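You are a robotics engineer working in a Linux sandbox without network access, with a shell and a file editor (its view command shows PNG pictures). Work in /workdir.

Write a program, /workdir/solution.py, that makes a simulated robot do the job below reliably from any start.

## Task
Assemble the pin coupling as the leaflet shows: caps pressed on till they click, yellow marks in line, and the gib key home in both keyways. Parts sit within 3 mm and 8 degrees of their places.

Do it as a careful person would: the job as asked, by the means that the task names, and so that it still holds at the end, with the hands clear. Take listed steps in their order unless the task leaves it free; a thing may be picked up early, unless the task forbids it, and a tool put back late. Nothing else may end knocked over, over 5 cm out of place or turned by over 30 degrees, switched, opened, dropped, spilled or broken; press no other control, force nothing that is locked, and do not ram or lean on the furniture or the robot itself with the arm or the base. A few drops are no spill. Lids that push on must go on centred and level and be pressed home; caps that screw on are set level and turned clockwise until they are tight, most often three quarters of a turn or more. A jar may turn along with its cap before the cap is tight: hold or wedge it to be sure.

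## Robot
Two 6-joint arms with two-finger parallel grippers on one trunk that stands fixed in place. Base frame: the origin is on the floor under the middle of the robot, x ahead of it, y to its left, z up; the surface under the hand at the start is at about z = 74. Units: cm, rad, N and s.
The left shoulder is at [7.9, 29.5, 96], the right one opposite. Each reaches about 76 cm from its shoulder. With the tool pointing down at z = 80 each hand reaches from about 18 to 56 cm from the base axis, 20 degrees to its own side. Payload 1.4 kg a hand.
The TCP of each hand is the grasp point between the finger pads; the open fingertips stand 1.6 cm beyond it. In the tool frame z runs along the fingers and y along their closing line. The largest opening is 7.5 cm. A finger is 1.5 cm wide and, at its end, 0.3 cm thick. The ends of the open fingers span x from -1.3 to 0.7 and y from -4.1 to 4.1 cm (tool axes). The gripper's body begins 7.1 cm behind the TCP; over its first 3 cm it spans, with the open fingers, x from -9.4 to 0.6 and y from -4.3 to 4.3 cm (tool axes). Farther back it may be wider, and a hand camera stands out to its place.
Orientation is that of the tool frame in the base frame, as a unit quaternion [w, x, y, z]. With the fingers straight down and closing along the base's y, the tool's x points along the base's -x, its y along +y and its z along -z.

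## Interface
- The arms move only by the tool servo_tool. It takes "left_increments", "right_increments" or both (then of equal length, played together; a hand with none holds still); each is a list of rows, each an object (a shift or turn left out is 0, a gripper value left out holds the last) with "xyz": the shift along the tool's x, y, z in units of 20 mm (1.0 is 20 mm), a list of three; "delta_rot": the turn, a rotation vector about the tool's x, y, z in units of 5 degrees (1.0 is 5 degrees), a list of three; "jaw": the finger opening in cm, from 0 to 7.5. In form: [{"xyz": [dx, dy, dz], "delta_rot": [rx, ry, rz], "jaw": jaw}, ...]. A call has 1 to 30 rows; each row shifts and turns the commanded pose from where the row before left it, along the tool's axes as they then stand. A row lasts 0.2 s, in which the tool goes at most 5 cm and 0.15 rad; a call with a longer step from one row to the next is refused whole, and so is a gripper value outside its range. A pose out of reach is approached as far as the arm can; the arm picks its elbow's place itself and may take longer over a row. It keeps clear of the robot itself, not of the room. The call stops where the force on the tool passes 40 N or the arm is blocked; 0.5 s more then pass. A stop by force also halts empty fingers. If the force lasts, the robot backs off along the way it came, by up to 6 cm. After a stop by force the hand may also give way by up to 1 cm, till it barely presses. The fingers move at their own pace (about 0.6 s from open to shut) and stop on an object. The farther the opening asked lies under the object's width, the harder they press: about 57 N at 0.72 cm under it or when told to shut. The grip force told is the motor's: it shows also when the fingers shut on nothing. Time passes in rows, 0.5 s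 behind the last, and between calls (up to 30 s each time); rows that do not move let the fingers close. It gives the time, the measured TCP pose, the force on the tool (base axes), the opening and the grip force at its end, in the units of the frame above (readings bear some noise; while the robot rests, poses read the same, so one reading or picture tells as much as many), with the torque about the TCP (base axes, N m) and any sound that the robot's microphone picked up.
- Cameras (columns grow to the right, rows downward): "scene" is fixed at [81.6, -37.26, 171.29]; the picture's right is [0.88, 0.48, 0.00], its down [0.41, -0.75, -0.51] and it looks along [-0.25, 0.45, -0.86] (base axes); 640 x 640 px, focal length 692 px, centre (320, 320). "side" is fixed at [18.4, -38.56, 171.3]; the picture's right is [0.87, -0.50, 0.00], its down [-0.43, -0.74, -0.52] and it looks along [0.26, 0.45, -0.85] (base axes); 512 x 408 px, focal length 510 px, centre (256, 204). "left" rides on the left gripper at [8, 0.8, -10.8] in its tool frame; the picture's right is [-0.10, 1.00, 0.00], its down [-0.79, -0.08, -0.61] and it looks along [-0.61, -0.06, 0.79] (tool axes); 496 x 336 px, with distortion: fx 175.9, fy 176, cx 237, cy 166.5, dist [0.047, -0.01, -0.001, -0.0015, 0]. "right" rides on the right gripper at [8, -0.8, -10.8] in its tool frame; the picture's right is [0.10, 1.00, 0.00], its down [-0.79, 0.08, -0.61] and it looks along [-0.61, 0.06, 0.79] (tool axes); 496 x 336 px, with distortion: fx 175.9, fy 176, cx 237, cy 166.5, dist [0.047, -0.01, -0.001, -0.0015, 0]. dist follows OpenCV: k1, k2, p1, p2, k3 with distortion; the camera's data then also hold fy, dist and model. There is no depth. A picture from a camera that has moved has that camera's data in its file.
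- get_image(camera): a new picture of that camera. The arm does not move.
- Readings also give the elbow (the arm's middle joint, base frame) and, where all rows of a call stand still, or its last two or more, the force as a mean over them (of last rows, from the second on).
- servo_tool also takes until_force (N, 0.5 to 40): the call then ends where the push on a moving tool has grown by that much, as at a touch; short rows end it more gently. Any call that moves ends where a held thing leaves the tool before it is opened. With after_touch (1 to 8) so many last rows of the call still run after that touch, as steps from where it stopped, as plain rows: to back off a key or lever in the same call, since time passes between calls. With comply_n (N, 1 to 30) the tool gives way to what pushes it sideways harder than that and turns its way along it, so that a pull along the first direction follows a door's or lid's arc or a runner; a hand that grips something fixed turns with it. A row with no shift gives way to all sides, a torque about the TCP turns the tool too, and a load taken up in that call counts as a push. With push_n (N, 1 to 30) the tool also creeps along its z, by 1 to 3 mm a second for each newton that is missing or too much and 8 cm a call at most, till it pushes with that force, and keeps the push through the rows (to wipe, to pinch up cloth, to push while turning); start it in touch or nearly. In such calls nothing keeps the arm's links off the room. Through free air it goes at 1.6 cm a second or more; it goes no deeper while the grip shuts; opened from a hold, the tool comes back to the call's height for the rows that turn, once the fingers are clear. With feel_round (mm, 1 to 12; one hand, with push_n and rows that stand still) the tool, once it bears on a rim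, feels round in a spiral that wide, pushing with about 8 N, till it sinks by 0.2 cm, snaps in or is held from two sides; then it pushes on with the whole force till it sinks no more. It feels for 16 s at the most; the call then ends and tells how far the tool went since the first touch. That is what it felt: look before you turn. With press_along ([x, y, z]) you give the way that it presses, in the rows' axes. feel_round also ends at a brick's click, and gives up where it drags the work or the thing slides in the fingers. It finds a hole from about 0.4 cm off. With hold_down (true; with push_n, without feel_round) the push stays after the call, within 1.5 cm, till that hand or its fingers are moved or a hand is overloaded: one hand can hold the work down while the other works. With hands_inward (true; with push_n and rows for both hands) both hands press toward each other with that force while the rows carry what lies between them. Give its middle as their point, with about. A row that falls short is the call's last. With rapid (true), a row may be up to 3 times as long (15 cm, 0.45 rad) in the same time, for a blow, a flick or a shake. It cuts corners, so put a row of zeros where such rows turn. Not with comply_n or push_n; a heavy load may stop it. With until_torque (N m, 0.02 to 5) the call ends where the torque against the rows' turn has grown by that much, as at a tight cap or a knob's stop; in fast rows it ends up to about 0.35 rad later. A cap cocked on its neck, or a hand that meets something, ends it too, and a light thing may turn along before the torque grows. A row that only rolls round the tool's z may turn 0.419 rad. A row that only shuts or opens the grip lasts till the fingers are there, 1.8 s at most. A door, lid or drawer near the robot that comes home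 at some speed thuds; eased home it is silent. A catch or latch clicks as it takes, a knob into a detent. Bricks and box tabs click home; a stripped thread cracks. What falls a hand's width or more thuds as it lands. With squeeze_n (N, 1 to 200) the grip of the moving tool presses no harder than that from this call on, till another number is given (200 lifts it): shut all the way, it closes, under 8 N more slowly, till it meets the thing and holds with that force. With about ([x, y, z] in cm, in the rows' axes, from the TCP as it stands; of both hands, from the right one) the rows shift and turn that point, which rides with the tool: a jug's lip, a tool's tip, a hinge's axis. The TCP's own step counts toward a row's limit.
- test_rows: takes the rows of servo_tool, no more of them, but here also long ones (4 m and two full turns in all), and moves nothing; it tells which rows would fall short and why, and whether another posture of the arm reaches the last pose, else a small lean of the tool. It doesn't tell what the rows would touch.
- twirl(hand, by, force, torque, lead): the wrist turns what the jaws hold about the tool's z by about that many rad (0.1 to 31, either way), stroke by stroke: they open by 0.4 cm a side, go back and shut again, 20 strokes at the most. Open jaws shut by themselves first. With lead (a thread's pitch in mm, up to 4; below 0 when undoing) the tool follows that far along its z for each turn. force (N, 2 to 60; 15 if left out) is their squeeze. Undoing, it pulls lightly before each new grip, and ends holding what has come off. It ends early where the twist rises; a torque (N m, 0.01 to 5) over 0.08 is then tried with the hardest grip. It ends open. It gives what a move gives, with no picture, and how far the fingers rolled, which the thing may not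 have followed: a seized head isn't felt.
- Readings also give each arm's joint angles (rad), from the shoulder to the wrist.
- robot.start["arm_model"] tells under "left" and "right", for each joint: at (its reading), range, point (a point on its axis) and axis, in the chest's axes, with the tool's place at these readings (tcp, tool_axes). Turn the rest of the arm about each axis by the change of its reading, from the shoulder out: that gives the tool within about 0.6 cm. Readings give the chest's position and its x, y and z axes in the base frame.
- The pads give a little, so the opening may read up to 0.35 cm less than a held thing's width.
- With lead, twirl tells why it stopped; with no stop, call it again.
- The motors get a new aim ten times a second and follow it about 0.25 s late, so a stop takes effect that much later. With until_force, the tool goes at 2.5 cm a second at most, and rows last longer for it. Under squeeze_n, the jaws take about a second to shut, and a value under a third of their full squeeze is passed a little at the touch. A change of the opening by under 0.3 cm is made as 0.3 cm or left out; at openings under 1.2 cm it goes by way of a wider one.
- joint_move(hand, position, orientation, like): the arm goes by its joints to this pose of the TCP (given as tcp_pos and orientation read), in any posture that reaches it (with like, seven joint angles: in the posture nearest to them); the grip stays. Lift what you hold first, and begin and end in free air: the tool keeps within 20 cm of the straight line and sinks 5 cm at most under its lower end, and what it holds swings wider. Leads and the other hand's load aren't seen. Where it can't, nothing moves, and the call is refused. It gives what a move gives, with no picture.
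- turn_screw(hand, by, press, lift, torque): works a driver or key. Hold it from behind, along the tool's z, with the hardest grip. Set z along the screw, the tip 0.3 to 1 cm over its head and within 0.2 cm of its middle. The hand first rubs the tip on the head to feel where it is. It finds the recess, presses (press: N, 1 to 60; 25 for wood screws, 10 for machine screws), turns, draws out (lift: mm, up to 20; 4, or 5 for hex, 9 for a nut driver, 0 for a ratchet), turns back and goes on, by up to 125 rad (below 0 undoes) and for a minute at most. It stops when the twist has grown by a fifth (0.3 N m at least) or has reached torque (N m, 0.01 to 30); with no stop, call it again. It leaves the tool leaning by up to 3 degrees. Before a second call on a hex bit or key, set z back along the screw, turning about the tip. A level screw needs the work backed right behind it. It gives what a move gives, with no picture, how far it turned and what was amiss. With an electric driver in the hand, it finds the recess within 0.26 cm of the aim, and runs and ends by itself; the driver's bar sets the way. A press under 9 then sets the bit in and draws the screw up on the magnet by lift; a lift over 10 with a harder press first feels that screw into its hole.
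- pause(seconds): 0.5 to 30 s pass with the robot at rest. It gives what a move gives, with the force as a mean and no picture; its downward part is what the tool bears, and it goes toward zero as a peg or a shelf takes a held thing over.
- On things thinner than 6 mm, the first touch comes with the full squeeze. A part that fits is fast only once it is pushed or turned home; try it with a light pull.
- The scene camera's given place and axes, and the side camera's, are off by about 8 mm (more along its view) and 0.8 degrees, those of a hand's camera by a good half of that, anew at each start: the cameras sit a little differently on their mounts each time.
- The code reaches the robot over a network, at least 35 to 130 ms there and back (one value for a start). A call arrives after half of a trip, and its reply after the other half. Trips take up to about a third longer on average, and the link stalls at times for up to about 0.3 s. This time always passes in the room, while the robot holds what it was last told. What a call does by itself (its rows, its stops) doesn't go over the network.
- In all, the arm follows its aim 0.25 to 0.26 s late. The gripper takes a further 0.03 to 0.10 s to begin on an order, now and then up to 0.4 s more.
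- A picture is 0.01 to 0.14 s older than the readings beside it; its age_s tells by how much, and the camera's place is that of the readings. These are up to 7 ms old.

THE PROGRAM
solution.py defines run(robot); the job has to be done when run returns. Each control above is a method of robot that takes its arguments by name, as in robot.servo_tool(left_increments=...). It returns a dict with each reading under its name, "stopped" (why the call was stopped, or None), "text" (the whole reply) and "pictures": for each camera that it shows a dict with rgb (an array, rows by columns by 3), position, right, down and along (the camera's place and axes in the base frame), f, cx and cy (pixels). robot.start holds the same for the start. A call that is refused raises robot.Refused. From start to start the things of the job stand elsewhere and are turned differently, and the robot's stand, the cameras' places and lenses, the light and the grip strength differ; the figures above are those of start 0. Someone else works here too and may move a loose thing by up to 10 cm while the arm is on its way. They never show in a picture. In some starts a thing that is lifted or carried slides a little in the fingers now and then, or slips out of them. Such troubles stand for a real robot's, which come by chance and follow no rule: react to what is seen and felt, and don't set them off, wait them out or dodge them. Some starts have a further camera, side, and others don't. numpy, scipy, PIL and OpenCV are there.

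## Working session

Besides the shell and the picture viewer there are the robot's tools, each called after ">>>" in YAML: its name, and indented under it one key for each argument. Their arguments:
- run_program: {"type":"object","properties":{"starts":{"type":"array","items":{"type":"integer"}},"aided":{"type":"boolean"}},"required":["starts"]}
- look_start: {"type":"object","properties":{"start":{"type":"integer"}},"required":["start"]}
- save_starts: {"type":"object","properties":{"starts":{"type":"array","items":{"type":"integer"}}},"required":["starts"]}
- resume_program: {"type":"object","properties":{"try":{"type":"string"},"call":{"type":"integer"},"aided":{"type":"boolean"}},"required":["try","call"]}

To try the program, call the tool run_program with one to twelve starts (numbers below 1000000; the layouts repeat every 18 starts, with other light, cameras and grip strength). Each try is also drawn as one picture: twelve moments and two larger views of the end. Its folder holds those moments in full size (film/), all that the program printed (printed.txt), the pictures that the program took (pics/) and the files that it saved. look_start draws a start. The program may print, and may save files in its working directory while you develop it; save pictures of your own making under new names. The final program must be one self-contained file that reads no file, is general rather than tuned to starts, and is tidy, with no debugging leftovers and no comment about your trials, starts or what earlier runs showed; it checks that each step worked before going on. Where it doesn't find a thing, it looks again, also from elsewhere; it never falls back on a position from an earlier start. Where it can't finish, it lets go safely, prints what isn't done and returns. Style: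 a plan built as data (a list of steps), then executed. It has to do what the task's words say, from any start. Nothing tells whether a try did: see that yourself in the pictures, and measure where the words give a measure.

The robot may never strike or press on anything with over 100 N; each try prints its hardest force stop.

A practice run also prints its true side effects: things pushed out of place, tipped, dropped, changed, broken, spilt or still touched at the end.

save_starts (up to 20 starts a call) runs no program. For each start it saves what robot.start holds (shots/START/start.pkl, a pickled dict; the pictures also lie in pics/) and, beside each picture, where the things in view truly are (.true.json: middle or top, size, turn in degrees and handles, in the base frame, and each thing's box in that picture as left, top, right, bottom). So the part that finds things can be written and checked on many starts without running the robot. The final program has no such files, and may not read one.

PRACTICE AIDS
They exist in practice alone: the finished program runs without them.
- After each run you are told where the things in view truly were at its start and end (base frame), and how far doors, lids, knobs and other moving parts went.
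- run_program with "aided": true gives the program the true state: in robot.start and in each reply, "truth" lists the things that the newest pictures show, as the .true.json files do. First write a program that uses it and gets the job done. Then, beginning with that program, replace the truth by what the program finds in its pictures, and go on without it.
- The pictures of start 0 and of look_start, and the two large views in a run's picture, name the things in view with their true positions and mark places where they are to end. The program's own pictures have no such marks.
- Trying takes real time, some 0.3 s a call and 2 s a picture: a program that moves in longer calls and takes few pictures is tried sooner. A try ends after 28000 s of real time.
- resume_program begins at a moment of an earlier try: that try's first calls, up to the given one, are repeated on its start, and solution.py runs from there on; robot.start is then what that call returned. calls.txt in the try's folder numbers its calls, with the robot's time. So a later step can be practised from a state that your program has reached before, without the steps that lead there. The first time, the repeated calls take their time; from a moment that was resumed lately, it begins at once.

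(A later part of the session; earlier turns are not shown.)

```bash
cd /workdir && ls && wc -l p/*.py && ls dev && cat dev/snap.py && cat build.py
```

```text
ana.py
build.py
dev
dimfit.py
e1.py
e10.py
e11.py
e2.py
e3.py
e4.py
e5.py
e6.py
e7.py
e8.py
e9.py
ed.py
lg.py
off.py
p
p_011
pics
plot.py
rp.py
runs
shots
solution.py
src
start0
t1.py
t10.py
t11.py
t12.py
t13.py
t14.py
t15.py
t16.py
t17.py
t18.py
t19.py
t2.py
t20.py
t21.py
t22.py
t23.py
t24.py
t25.py
t26.py
t27.py
t28.py
t29.py
t3.py
t30.py
t31.py
t32.py
t33.py
t34.py
t35.py
t36.py
t37.py
t38.py
t39.py
t4.py
t40.py
t41.py
t42.py
t43.py
t44.py
t45.py
t46.py
t47.py
t48.py
t49.py
t5.py
t50.py
t51.py
t52.py
t53.py
t54.py
t55.py
t56.py
t57.py
t58.py
t59.py
t6.py
t60.py
t61.py
t62.py
t63.py
t64.py
t7.py
t8.py
t9.py
tools.py
tr.py
v
    18 p/00_head.py
   101 p/10_geo.py
    74 p/20_kin.py
   189 p/30_shape.py
   191 p/40_parts.py
   238 p/50_view.py
   217 p/60_belief.py
   139 p/70_scene.py
   355 p/72_search.py
   127 p/74_room.py
   220 p/76_grips.py
   150 p/80_motion.py
   159 p/84_lookout.py
   314 p/88_work.py
    55 p/90_plan.py
  2547 total
goon.py
log.py
rec.py
short.py
small.py
snap.py
survey.py
if "OFFLINE" not in globals():
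    _look, _snaps = Scene.look, open("meta.pkl", "wb")
    def _hook(S, camera, *wanted, **k):
        before = {id(t): t.T.copy() for t in S.things}
        v = _look(S, camera, *wanted, **k)
        pickle.dump(dict(n=DEV["robot"].n, camera=camera, T=v.frame.T.copy(), colour=v.table_colour,
            things=[dict(kind=t.kind.name, T=t.T.copy(), before=before.get(id(t)), state=t.state, wanted=t in wanted, id=id(t), merit=t.merit, doubt=t.doubt(v.frame) if t in wanted or not t.kind.holds else None,
                         fit=(v.shown(v.seen[t]), v.seen[t].rate, v.seen[t].surprise) if t in v.seen else None) for t in S.things],
            hands={n: dict(T=h.T.copy(), q=h.q.copy(), true_q=h.true_q.copy(), width=h.width, play=h.play.copy(), errors=h.errors.copy(), held=h.held and id(h.held), force=h.force) for n, h in S.hands.items()}), _snaps)
        _snaps.flush()
        return v
    Scene.look = _hook
import sys,glob,os
def source(dev=()):
    s=''.join(open(f).read() for f in sorted(glob.glob('/workdir/'+os.environ.get('PDIR','p')+'/*.py')))
    return s+''.join('\n\n'+open(f'/workdir/dev/{d}.py').read() for d in dev)
if __name__=='__main__':
    s=source(sys.argv[1:]); compile(s,'solution.py','exec'); open('/workdir/solution.py','w').write(s); print(s.count('\n'),'lines')
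```

```bash
cd /workdir && python3 build.py rec log snap goon && cat dev/log.py dev/rec.py dev/goon.py
```

```text
2668 lines
LOG = open("log.txt", "a") if "OFFLINE" not in globals() else sys.stdout
DEV = {}
def log(*a):
    r = DEV["robot"]
    print(f"[{r.n} {r.clock:.0f}s]", *a, file=LOG, flush=True)
def _wrap(cls, name, before=None, after=None):
    f = getattr(cls, name)
    def g(self, *a, **k):
        if before: before(self, *a, **k)
        r = f(self, *a, **k)
        if after: after(self, r, *a, **k)
        return r
    setattr(cls, name, g)
def _sig(t, o): return np.sqrt(np.diag(t.doubt(o)))[:3] * 10
def _st(T): return f"tilt {deg(tilt_of(T)):.0f} head {deg(wrap(azimuth(T[:3, 1]) - math.pi / 2)):.0f}"
_wrap(Worker, "grasp", before=lambda s, t, st: log("PICK", t.kind.name, t.T[:3, 3], "lying" * (not is_upright(t.T)), st.hand.name, _st(st.tool(t.T)), "open", round(st.opening, 2), "cost", round(st.cost, 1)),
      after=lambda s, r, t, st: log(" picked w", st.hand.width, "F", st.hand.squeeze, "grip err mm/deg", twist_of(inv(st.grip.local) @ t.local) * ([10] * 3 + [57.3] * 3)))
_wrap(Worker, "put", before=lambda s, h, seat: log("PUT", h.held.kind.name, seat.T[:3, 3], seat.rims, seat.parent and seat.parent.kind.name))
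_wrap(Worker, "judge", after=lambda s, r, se, t, p: log(" judge", round(r, 2), [round(float(Search(s.scene, [v], t).worth()[0]), 2) for v in se], "at", offset(t, p) * 10, "lean", round(deg(angle_between(t.T[:3, 2], Z)))))
_wrap(Worker, "insert", after=lambda s, r, h, *a, **k: log(" insert ->", r, k))
_wrap(Worker, "press_again", before=lambda s, t, seat: log("AGAIN", t.kind.name, offset(t, seat) * 10))
_wrap(Lookout, "confirm", after=lambda s, v, h, t, *a: log("  confirm", t.T[:3, 3], "rate", round(v.seen[t].rate, 2), "sur", round(v.seen[t].surprise, 1), "sig", _sig(t, h)))
_wrap(Lookout, "find_keyway", after=lambda s, r, t: log(" KEYWAY", round(deg(azimuth(t.T[:3, 1])), 1), "base", round(deg(azimuth(s.scene.all(BASE)[0].T[:3, 1])), 1)))
def _obs(s, views, h, seat, t):
    o = inv(seat.T) @ t.T
    log("  obs off", seat.T[:3, :3] @ o[:3, 3] * 10, "lean", round(deg(angle_between(o[:3, 2], Z)), 1), ("yaw %.1f" % deg(azimuth(o[:3, 0]))) * t.kind.keyed, "sig", _sig(t, seat.parent),
        " | ".join(" ".join(f"{x.kind.name[:3]}:{f.rate:.2f}/{f.surprise:.0f}" for x, f in v.seen.items() if x in (t, seat.parent) or x.kind is BASE) for v in views))
_wrap(Worker, "observe", after=_obs)
def _call(s, _, h, rows, **k):
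    r = DEV["robot"].last
    extra = [l for l in r["text"].split("\n") if not l.split(":")[0].strip() in r and l.strip() and "joints allow" not in l]
    new = {k: v for k, v in r.items() if k not in DEV["robot"].start and k != "stopped" and "allow" not in k and "mean" not in k and "so far" not in k}
    if r["stopped"] or extra or new or "push_n" in k: log("   STOP", k, str(r["stopped"])[:260].replace("the force on the tool changed by as much as was asked; the commanded pose now lies on the row's line, as far along as the tool got", "force"), "F", h.force - h.idle, [e[:200] for e in extra[:4] if e != r["stopped"]], new)
_wrap(Motion, "call", after=_call)
_wrap(Lookout, "watch", after=lambda s, r, h, T, *a: log("  watch from", s.motion.other(h).camera.T[:3, 3] - T[:3, 3], h.name, _st(T)))
def _things(s, r, *a, **k): log("SEARCHED", [(t.kind.name[:6], t.T[:2, 3].round().astype(int).tolist(), round(float(t.merit), 1)) for t in s.scene.things if t.state != "seated"])
_wrap(Lookout, "search", after=_things)
_wrap(Scene, "forget", before=lambda s, t: log("   forget", t.kind.name, t.T[:3, 3]))
_wrap(Scene, "mind_slide", after=lambda s, r, v, h: r and log("   SLIP", h.held.kind.name, "own" * (v.frame is h.camera)))
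_init = Trouble.__init__
Trouble.__init__ = lambda s, *a: (_init(s, *a), log("   TROUBLE", *a))[0]
if "STEPS" in globals(): PLAN = PLAN[:STEPS]
_SHARED = {f"{k.name}{i}": x for k in FIXTURES + PARTS + (LEAFLET,) for i, x in enumerate((k, *k.holds))}
_SHARED.update({c.__name__: c for c in (Worker, Scene, Motion, Lookout, Belief, Frame, Thing, Hand)})
def save_state(worker, done, path):
    p = pickle.Pickler(open(path, "wb")); ids = {id(v): k for k, v in _SHARED.items()}; ids[id(DEV["robot"])] = "robot"
    p.persistent_id = lambda o: ids.get(id(o)); p.dump((worker, done))
def load_state(f):
    p = pickle.Unpickler(f); p.persistent_load = lambda k: DEV["robot"] if k == "robot" else _SHARED[k]
    return p.load()
_carry = carry_out
def carry_out(worker, step, done):
    if step.name in done: return
    log("STEP", step.name)
    if "OFFLINE" not in globals(): save_state(worker, done, f"state_{DEV['robot'].n}_{step.name.replace(' ', '')}.pkl")
    _carry(worker, step, done)
_run = run
def run(robot):
    DEV["robot"] = robot = Recorder(robot) if "OFFLINE" not in globals() else robot
    try:
        if "STATE" in globals():
            import base64, io, zlib
            worker, done = load_state(io.BytesIO(zlib.decompress(base64.b64decode(STATE))))
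            try:
                for step in PLAN: carry_out(worker, step, done)
            finally: worker.stand_down()
        else: _run(robot)
    except Exception as e:
        if type(e).__name__ == "End": raise
        log(traceback.format_exc()); print("EXC", repr(e))
import pickle, time, traceback, sys
np.set_printoptions(precision=2, suppress=True, linewidth=200)
class Recorder:
    def __init__(s, robot):
        s.robot, s.Refused, s.start, s.f = robot, robot.Refused, robot.start, open("rec.pkl", "wb")
        s.n, s.clock = 0, 0
        s.put("start", {}, robot.start)
    def put(s, name, kw, r):
        r = dict(r)
        s.clock = r.get("clock", s.clock)
        if r.get("pictures"):
            r["pictures"] = {c: {**p, "rgb": cv2.imencode(".png", p["rgb"], [cv2.IMWRITE_PNG_COMPRESSION, 1])[1]} for c, p in r["pictures"].items()}
        pickle.dump((name, kw, r), s.f); s.f.flush()
    def __getattr__(s, name):
        def call(**kw):
            s.n += 1
            try:
                r = getattr(s.robot, name)(**kw)
            except s.Refused as e:
                s.put(name, kw, {"refused": str(e)}); raise
            s.put(name, kw, r); s.last = r
            return r
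        return call
_carry2, _failed = carry_out, []
def carry_out(worker, step, done):
    if step.on not in done or step.kind in _failed: return
    try: _carry2(worker, step, done)
    except Exception as e:
        if type(e).__name__ == "End": raise
        log("FAILED", step.name, traceback.format_exc() if not isinstance(e, GiveUp) else e); _failed.append(step.kind)
        worker.stand_down()
```

>>> run_program:
  starts: [73,76,74,81,83,85,88,89,79,84,77,78]
  aided: true

```text
start 73: the simulator could not run this start; take another

start 76: the program did not end by itself; ended at 40 s after 29 calls; force stops 0; side effects: none; picture: runs/012_start76/film.png
truly, at the start (base frame, cm): drive pin middle [43.3, 7.3, 75.0], turned 130.0 degrees; brass pin washer middle [49.6, 21.8, 76.2], turned -99.0 degrees; rubber buffer middle [38.4, -45.6, 74.8], turned -146.0 degrees; drive pin middle [45.3, -13.0, 77.0], turned -85.0 degrees; brass pin washer middle [48.8, 17.0, 76.2], turned -99.0 degrees; rubber buffer middle [38.8, -52.5, 74.8], turned 26.0 degrees; drive pin middle [37.0, -6.0, 76.2], turned -27.0 degrees; brass pin washer middle [48.1, 12.3, 76.2], turned -99.0 degrees; rubber buffer middle [62.4, -12.9, 74.8], turned 121.0 degrees; drive pin middle [41.1, -5.6, 76.2], turned -58.0 degrees; brass pin washer middle [47.4, 7.6, 76.2], turned -99.0 degrees; rubber buffer middle [64.1, -36.6, 74.8], turned -54.0 degrees; centring piece middle [46.1, -3.4, 75.1], turned -41.0 degrees; upper coupling half middle [47.4, -39.2, 75.7], turned 10.0 degrees; keywayed shaft middle [64.6, 1.6, 77.1], turned 174.0 degrees; gib key middle [57.5, 12.5, 76.5], turned -90.0 degrees
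truly, at the end (base frame, cm): drive pin middle [43.3, 7.3, 75.0], turned 130.0 degrees; brass pin washer middle [49.6, 21.8, 76.2], turned -99.0 degrees; rubber buffer middle [38.4, -45.6, 74.8], turned -146.0 degrees; drive pin middle [45.3, -13.0, 77.0], turned -85.0 degrees; brass pin washer middle [48.8, 17.0, 76.2], turned -99.0 degrees; rubber buffer middle [38.8, -52.5, 74.8], turned 26.0 degrees; drive pin middle [37.0, -6.0, 76.2], turned -27.0 degrees; brass pin washer middle [48.1, 12.3, 76.2], turned -99.0 degrees; rubber buffer middle [62.4, -12.9, 74.8], turned 121.0 degrees; drive pin middle [41.1, -5.6, 76.2], turned -58.0 degrees; brass pin washer middle [47.4, 7.6, 76.2], turned -99.0 degrees; rubber buffer middle [64.1, -36.6, 74.8], turned -54.0 degrees; centring piece middle [46.1, -3.4, 75.1], turned -41.0 degrees; upper coupling half middle [47.4, -39.2, 75.7], turned 10.0 degrees; keywayed shaft middle [64.6, 1.6, 77.1], turned 174.0 degrees; gib key middle [57.5, 12.5, 76.5], turned -90.0 degrees

start 74: the simulator could not run this start; take another

start 81: the simulator could not run this start; take another

start 83: the simulator could not run this start; take another

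start 85: the simulator could not run this start; take another

start 88: the simulator could not run this start; take another

start 89: the program ran to its end; ended at 85 s after 66 calls; force stops 0; side effects: none; picture: runs/012_start89/film.png
truly, at the start (base frame, cm): drive pin middle [64.0, 1.6, 76.2], turned -148.0 degrees; brass pin washer middle [48.6, 29.4, 76.2], turned -100.0 degrees; rubber buffer middle [48.8, -49.7, 74.8], turned 136.0 degrees; drive pin middle [35.4, -8.9, 76.2], turned 154.0 degrees; brass pin washer middle [47.7, 24.7, 76.2], turned -100.0 degrees; rubber buffer middle [37.4, -23.2, 74.8], turned -49.0 degrees; drive pin middle [53.0, 8.9, 76.2], turned 107.0 degrees; brass pin washer middle [46.9, 20.0, 76.2], turned -100.0 degrees; rubber buffer middle [60.1, -21.9, 74.8], turned -11.0 degrees; drive pin middle [32.5, 23.0, 76.2], turned 113.0 degrees; brass pin washer middle [46.0, 15.3, 76.2], turned -100.0 degrees; rubber buffer middle [39.7, -9.4, 74.8], turned 154.0 degrees; centring piece middle [30.4, 18.2, 75.1], turned -2.0 degrees; upper coupling half middle [47.9, -22.0, 75.7], turned -45.0 degrees; keywayed shaft middle [39.0, -2.0, 77.1], turned 105.0 degrees; gib key middle [59.4, 10.3, 76.5], turned -120.0 degrees
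truly, at the end (base frame, cm): drive pin middle [64.0, 1.6, 76.2], turned -148.0 degrees; brass pin washer middle [48.6, 29.4, 76.2], turned -100.0 degrees; rubber buffer middle [48.8, -49.7, 74.8], turned 136.0 degrees; drive pin middle [35.4, -8.9, 76.2], turned 154.0 degrees; brass pin washer middle [47.7, 24.7, 76.2], turned -100.0 degrees; rubber buffer middle [37.4, -23.2, 74.8], turned -49.0 degrees; drive pin middle [53.0, 8.9, 76.2], turned 107.0 degrees; brass pin washer middle [46.9, 20.0, 76.2], turned -100.0 degrees; rubber buffer middle [60.1, -21.9, 74.8], turned -11.0 degrees; drive pin middle [32.5, 23.0, 76.2], turned 113.0 degrees; brass pin washer middle [46.0, 15.3, 76.2], turned -100.0 degrees; rubber buffer middle [39.7, -9.4, 74.8], turned 154.0 degrees; centring piece middle [51.1, -6.0, 79.7], turned -31.0 degrees; upper coupling half middle [47.9, -22.0, 75.7], turned -45.0 degrees; keywayed shaft middle [39.0, -2.0, 77.1], turned 105.0 degrees; gib key middle [59.4, 10.3, 76.5], turned -120.0 degrees
Not done: centring piece, pin 1, pin 2, pin 3, pin 4, washer 1, washer 2, washer 3, washer 4, buffer 1, buffer 2, buffer 3, buffer 4, cap 1, cap 2, cap 3, cap 4, upper half, shaft, gib key

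start 79: the program ran to its end; ended at 604 s after 348 calls; force stops 0; side effects: none; picture: runs/012_start79/film.png
truly, at the start (base frame, cm): drive pin middle [33.1, 25.9, 76.2], turned -53.0 degrees; brass pin washer middle [48.6, 25.8, 76.2], turned -86.0 degrees; rubber buffer middle [49.6, -0.3, 74.8], turned 48.0 degrees; drive pin middle [51.7, 4.9, 76.2], turned -104.0 degrees; brass pin washer middle [48.9, 21.0, 76.2], turned -86.0 degrees; rubber buffer middle [41.1, -13.6, 74.8], turned 69.0 degrees; drive pin middle [42.3, 23.5, 76.2], turned 142.0 degrees; brass pin washer middle [49.3, 16.2, 76.2], turned -86.0 degrees; rubber buffer middle [31.8, -36.4, 74.8], turned -88.0 degrees; drive pin middle [55.8, 27.7, 76.2], turned -74.0 degrees; brass pin washer middle [49.6, 11.4, 76.2], turned -86.0 degrees; rubber buffer middle [37.6, -19.3, 74.8], turned -122.0 degrees; centring piece middle [66.5, 24.7, 75.1], turned 24.0 degrees; upper coupling half middle [54.9, -49.5, 75.7], turned -100.0 degrees; keywayed shaft middle [61.6, -12.5, 77.1], turned -31.0 degrees; gib key middle [68.6, -2.5, 76.5], turned -78.0 degrees
truly, at the end (base frame, cm): drive pin middle [33.1, 25.9, 76.2], turned -53.0 degrees; brass pin washer middle [48.6, 25.8, 76.2], turned -86.0 degrees; rubber buffer middle [49.6, -0.3, 74.8], turned 48.0 degrees; drive pin middle [53.4, -8.6, 80.2], turned -120.0 degrees; brass pin washer middle [48.9, 21.0, 76.2], turned -86.0 degrees; rubber buffer middle [41.1, -13.6, 74.8], turned 69.0 degrees; drive pin middle [42.3, 23.5, 76.2], turned 142.0 degrees; brass pin washer middle [49.3, 16.2, 76.2], turned -86.0 degrees; rubber buffer middle [31.8, -36.4, 74.8], turned -88.0 degrees; drive pin middle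 [55.8, 27.7, 76.2], turned -74.0 degrees; brass pin washer middle [49.6, 11.4, 76.2], turned -86.0 degrees; rubber buffer middle [37.6, -19.3, 74.8], turned -122.0 degrees; centring piece middle [74.2, 16.5, 75.1], turned 85.0 degrees; upper coupling half middle [54.9, -49.5, 75.7], turned -100.0 degrees; keywayed shaft middle [61.6, -12.5, 77.1], turned -31.0 degrees; gib key middle [68.6, -2.5, 76.5], turned -78.0 degrees
the fingers missed the centring piece
the fingers missed the centring piece
the fingers missed the centring piece
the fingers missed the centring piece
the fingers missed the centring piece
the fingers missed the centring piece
the centring piece rests otherwise than it seemed
the centring piece isn't where it was
the centring piece isn't where it was
the fingers missed the centring piece
the fingers missed the centring piece
the fingers missed the centring piece
Not done: centring piece, pin 1, pin 2, pin 3, pin 4, washer 1, washer 2, washer 3, washer 4, buffer 1, buffer 2, buffer 3, buffer 4, cap 1, cap 2, cap 3, cap 4, upper half, shaft, gib key

start 84: the simulator could not run this start; take another

start 77: the simulator could not run this start; take another

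start 78: the program ran to its end; ended at 80 s after 61 calls; force stops 0; side effects: none; picture: runs/012_start78/film.png
truly, at the start (base frame, cm): drive pin middle [69.8, 10.8, 76.2], turned -125.0 degrees; brass pin washer middle [52.2, 24.6, 76.2], turned -88.0 degrees; rubber buffer middle [41.7, -37.6, 74.8], turned 179.0 degrees; drive pin middle [49.2, 30.7, 76.2], turned 22.0 degrees; brass pin washer middle [52.3, 19.8, 76.2], turned -88.0 degrees; rubber buffer middle [46.3, -26.1, 74.8], turned 162.0 degrees; drive pin middle [42.5, 9.7, 76.2], turned 26.0 degrees; brass pin washer middle [52.5, 15.0, 76.2], turned -88.0 degrees; rubber buffer middle [38.5, -12.9, 74.8], turned -69.0 degrees; drive pin middle [40.0, -6.8, 76.2], turned -150.0 degrees; brass pin washer middle [52.6, 10.2, 76.2], turned -88.0 degrees; rubber buffer middle [54.9, -27.2, 74.8], turned -131.0 degrees; centring piece middle [50.5, 39.0, 75.1], turned -105.0 degrees; upper coupling half middle [60.9, -17.4, 75.7], turned -151.0 degrees; keywayed shaft middle [51.9, 44.7, 77.1], turned 10.0 degrees; gib key middle [63.0, 24.6, 76.5], turned -82.0 degrees
truly, at the end (base frame, cm): drive pin middle [69.8, 10.8, 76.2], turned -125.0 degrees; brass pin washer middle [52.2, 24.6, 76.2], turned -88.0 degrees; rubber buffer middle [41.7, -37.6, 74.8], turned 179.0 degrees; drive pin middle [49.2, 30.7, 76.2], turned 22.0 degrees; brass pin washer middle [52.3, 19.8, 76.2], turned -88.0 degrees; rubber buffer middle [46.3, -26.1, 74.8], turned 162.0 degrees; drive pin middle [42.5, 9.7, 76.2], turned 26.0 degrees; brass pin washer middle [52.5, 15.0, 76.2], turned -88.0 degrees; rubber buffer middle [38.5, -12.9, 74.8], turned -69.0 degrees; drive pin middle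 [40.0, -6.8, 76.2], turned -150.0 degrees; brass pin washer middle [52.6, 10.2, 76.2], turned -88.0 degrees; rubber buffer middle [54.9, -27.2, 74.8], turned -131.0 degrees; centring piece middle [56.0, -1.0, 79.7], turned -151.0 degrees; upper coupling half middle [60.9, -17.4, 75.7], turned -151.0 degrees; keywayed shaft middle [51.9, 44.7, 77.1], turned 10.0 degrees; gib key middle [63.0, 24.6, 76.5], turned -82.0 degrees
Not done: centring piece, pin 1, pin 2, pin 3, pin 4, washer 1, washer 2, washer 3, washer 4, buffer 1, buffer 2, buffer 3, buffer 4, cap 1, cap 2, cap 3, cap 4, upper half, shaft, gib key
```

```bash
cd /workdir && ls runs | grep 012 && for s in 76 89 78; do echo == $s; ls runs/012_start$s; tail -25 runs/012_start$s/log.txt | cut -c1-260; tail -5 runs/012_start$s/printed.txt; done; df -h /workdir; free -g
```

```text
012_start73
012_start74
012_start76
012_start77
012_start78
012_start79
012_start81
012_start83
012_start84
012_start85
012_start88
012_start89
== 76
calls.txt
film
film.png
log.txt
meta.pkl
pics
printed.txt
rec.pkl
solution.py
== 89
calls.txt
film
film.png
log.txt
meta.pkl
pics
printed.txt
rec.pkl
solution.py
state_29_centringpiece.pkl
state_66_pin1.pkl
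state_66_upperhalf.pkl
[66 85s] FAILED pin 1 Traceback (most recent call last):
  File "solution.py", line 2664, in carry_out
    try: _carry2(worker, step, done)
         ~~~~~~~^^^^^^^^^^^^^^^^^^^^
  File "solution.py", line 2629, in carry_out
    if "OFFLINE" not in globals(): save_state(worker, done, f"state_{DEV['robot'].n}_{step.name.replace(' ', '')}.pkl")
                                   ~~~~~~~~~~^^^^^^^^^^^^^^^^^^^^^^^^^^^^^^^^^^^^^^^^^^^^^^^^^^^^^^^^^^^^^^^^^^^^^^^^^^
  File "solution.py", line 2621, in save_state
    p.persistent_id = lambda o: ids.get(id(o)); p.dump((worker, done))
                                                ~~~~~~^^^^^^^^^^^^^^^^
_pickle.PicklingError: Can't pickle <class '<run_path>.Seat'>: import of module '<run_path>' failed

[66 85s] STEP upper half
[66 85s] FAILED upper half Traceback (most recent call last):
  File "solution.py", line 2664, in carry_out
    try: _carry2(worker, step, done)
         ~~~~~~~^^^^^^^^^^^^^^^^^^^^
  File "solution.py", line 2629, in carry_out
    if "OFFLINE" not in globals(): save_state(worker, done, f"state_{DEV['robot'].n}_{step.name.replace(' ', '')}.pkl")
                                   ~~~~~~~~~~^^^^^^^^^^^^^^^^^^^^^^^^^^^^^^^^^^^^^^^^^^^^^^^^^^^^^^^^^^^^^^^^^^^^^^^^^^
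  File "solution.py", line 2621, in save_state
    p.persistent_id = lambda o: ids.get(id(o)); p.dump((worker, done))
                                                ~~~~~~^^^^^^^^^^^^^^^^
_pickle.PicklingError: Can't pickle <class '<run_path>.Seat'>: import of module '<run_path>' failed

Not done: centring piece, pin 1, pin 2, pin 3, pin 4, washer 1, washer 2, washer 3, washer 4, buffer 1, buffer 2, buffer 3, buffer 4, cap 1, cap 2, cap 3, cap 4, upper half, shaft, gib key
== 78
calls.txt
film
film.png
log.txt
meta.pkl
pics
printed.txt
rec.pkl
solution.py
state_28_centringpiece.pkl
state_61_pin1.pkl
state_61_upperhalf.pkl
[61 80s] FAILED pin 1 Traceback (most recent call last):
  File "solution.py", line 2664, in carry_out
    try: _carry2(worker, step, done)
         ~~~~~~~^^^^^^^^^^^^^^^^^^^^
  File "solution.py", line 2629, in carry_out
    if "OFFLINE" not in globals(): save_state(worker, done, f"state_{DEV['robot'].n}_{step.name.replace(' ', '')}.pkl")
                                   ~~~~~~~~~~^^^^^^^^^^^^^^^^^^^^^^^^^^^^^^^^^^^^^^^^^^^^^^^^^^^^^^^^^^^^^^^^^^^^^^^^^^
  File "solution.py", line 2621, in save_state
    p.persistent_id = lambda o: ids.get(id(o)); p.dump((worker, done))
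                                                ~~~~~~^^^^^^^^^^^^^^^^
_pickle.PicklingError: Can't pickle <class '<run_path>.Seat'>: import of module '<run_path>' failed

[61 80s] STEP upper half
[61 80s] FAILED upper half Traceback (most recent call last):
  File "solution.py", line 2664, in carry_out
    try: _carry2(worker, step, done)
         ~~~~~~~^^^^^^^^^^^^^^^^^^^^
  File "solution.py", line 2629, in carry_out
    if "OFFLINE" not in globals(): save_state(worker, done, f"state_{DEV['robot'].n}_{step.name.replace(' ', '')}.pkl")
                                   ~~~~~~~~~~^^^^^^^^^^^^^^^^^^^^^^^^^^^^^^^^^^^^^^^^^^^^^^^^^^^^^^^^^^^^^^^^^^^^^^^^^^
  File "solution.py", line 2621, in save_state
    p.persistent_id = lambda o: ids.get(id(o)); p.dump((worker, done))
                                                ~~~~~~^^^^^^^^^^^^^^^^
_pickle.PicklingError: Can't pickle <class '<run_path>.Seat'>: import of module '<run_path>' failed

Not done: centring piece, pin 1, pin 2, pin 3, pin 4, washer 1, washer 2, washer 3, washer 4, buffer 1, buffer 2, buffer 3, buffer 4, cap 1, cap 2, cap 3, cap 4, upper half, shaft, gib key
Filesystem      Size  Used Avail Use% Mounted on
/dev/vda        252G  9.4G   72G  12% /
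               total        used        free      shared  buff/cache   available
Mem:               3           0           3           0           0           3
Swap:              0           0           0
```

```bash
cd /workdir && for s in 73 74 76 77 81 83 84 85 88; do echo == $s $(ls runs/012_start$s | tr '\n' ' '); tail -3 runs/012_start$s/log.txt 2>/dev/null| cut -c1-200; tail -2 runs/012_start$s/calls.txt | cut -c1-200; tail -3 runs/012_start$s/printed.txt; done 2>&1; du -sh runs/012*
```

```text
== 73 log.txt meta.pkl pics printed.txt rec.pkl solution.py
tail: cannot open 'runs/012_start73/calls.txt' for reading: No such file or directory
== 74 log.txt meta.pkl pics printed.txt rec.pkl solution.py
tail: cannot open 'runs/012_start74/calls.txt' for reading: No such file or directory
== 76 calls.txt film film.png log.txt meta.pkl pics printed.txt rec.pkl solution.py
28 39.4 s get_image
29 39.6 s get_image
== 77 log.txt meta.pkl pics printed.txt rec.pkl solution.py
tail: cannot open 'runs/012_start77/calls.txt' for reading: No such file or directory
== 81 log.txt meta.pkl pics printed.txt rec.pkl solution.py
tail: cannot open 'runs/012_start81/calls.txt' for reading: No such file or directory
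== 83 log.txt meta.pkl pics printed.txt rec.pkl solution.py
tail: cannot open 'runs/012_start83/calls.txt' for reading: No such file or directory
== 84 log.txt meta.pkl pics printed.txt rec.pkl solution.py state_29_centringpiece.pkl
[29 36s] SEARCHED [('lower ', [51, 5], 1.7), ('upper ', [48, -22], 1.8), ('leafle', [73, -4], 1.7), ('washer', [47, 35], 1.9), ('pin ra', [37, 32], 1.8), ('key ra', [62, 24], 1.9), ('washer', [49, 41]
[29 36s] STEP centring piece
tail: cannot open 'runs/012_start84/calls.txt' for reading: No such file or directory
== 85 log.txt meta.pkl pics printed.txt rec.pkl solution.py
tail: cannot open 'runs/012_start85/calls.txt' for reading: No such file or directory
== 88 log.txt meta.pkl pics printed.txt rec.pkl solution.py
tail: cannot open 'runs/012_start88/calls.txt' for reading: No such file or directory
11M	runs/012_start73
9.5M	runs/012_start74
15M	runs/012_start76
9.2M	runs/012_start77
24M	runs/012_start78
92M	runs/012_start79
11M	runs/012_start81
9.2M	runs/012_start83
11M	runs/012_start84
11M	runs/012_start85
9.4M	runs/012_start88
24M	runs/012_start89
```

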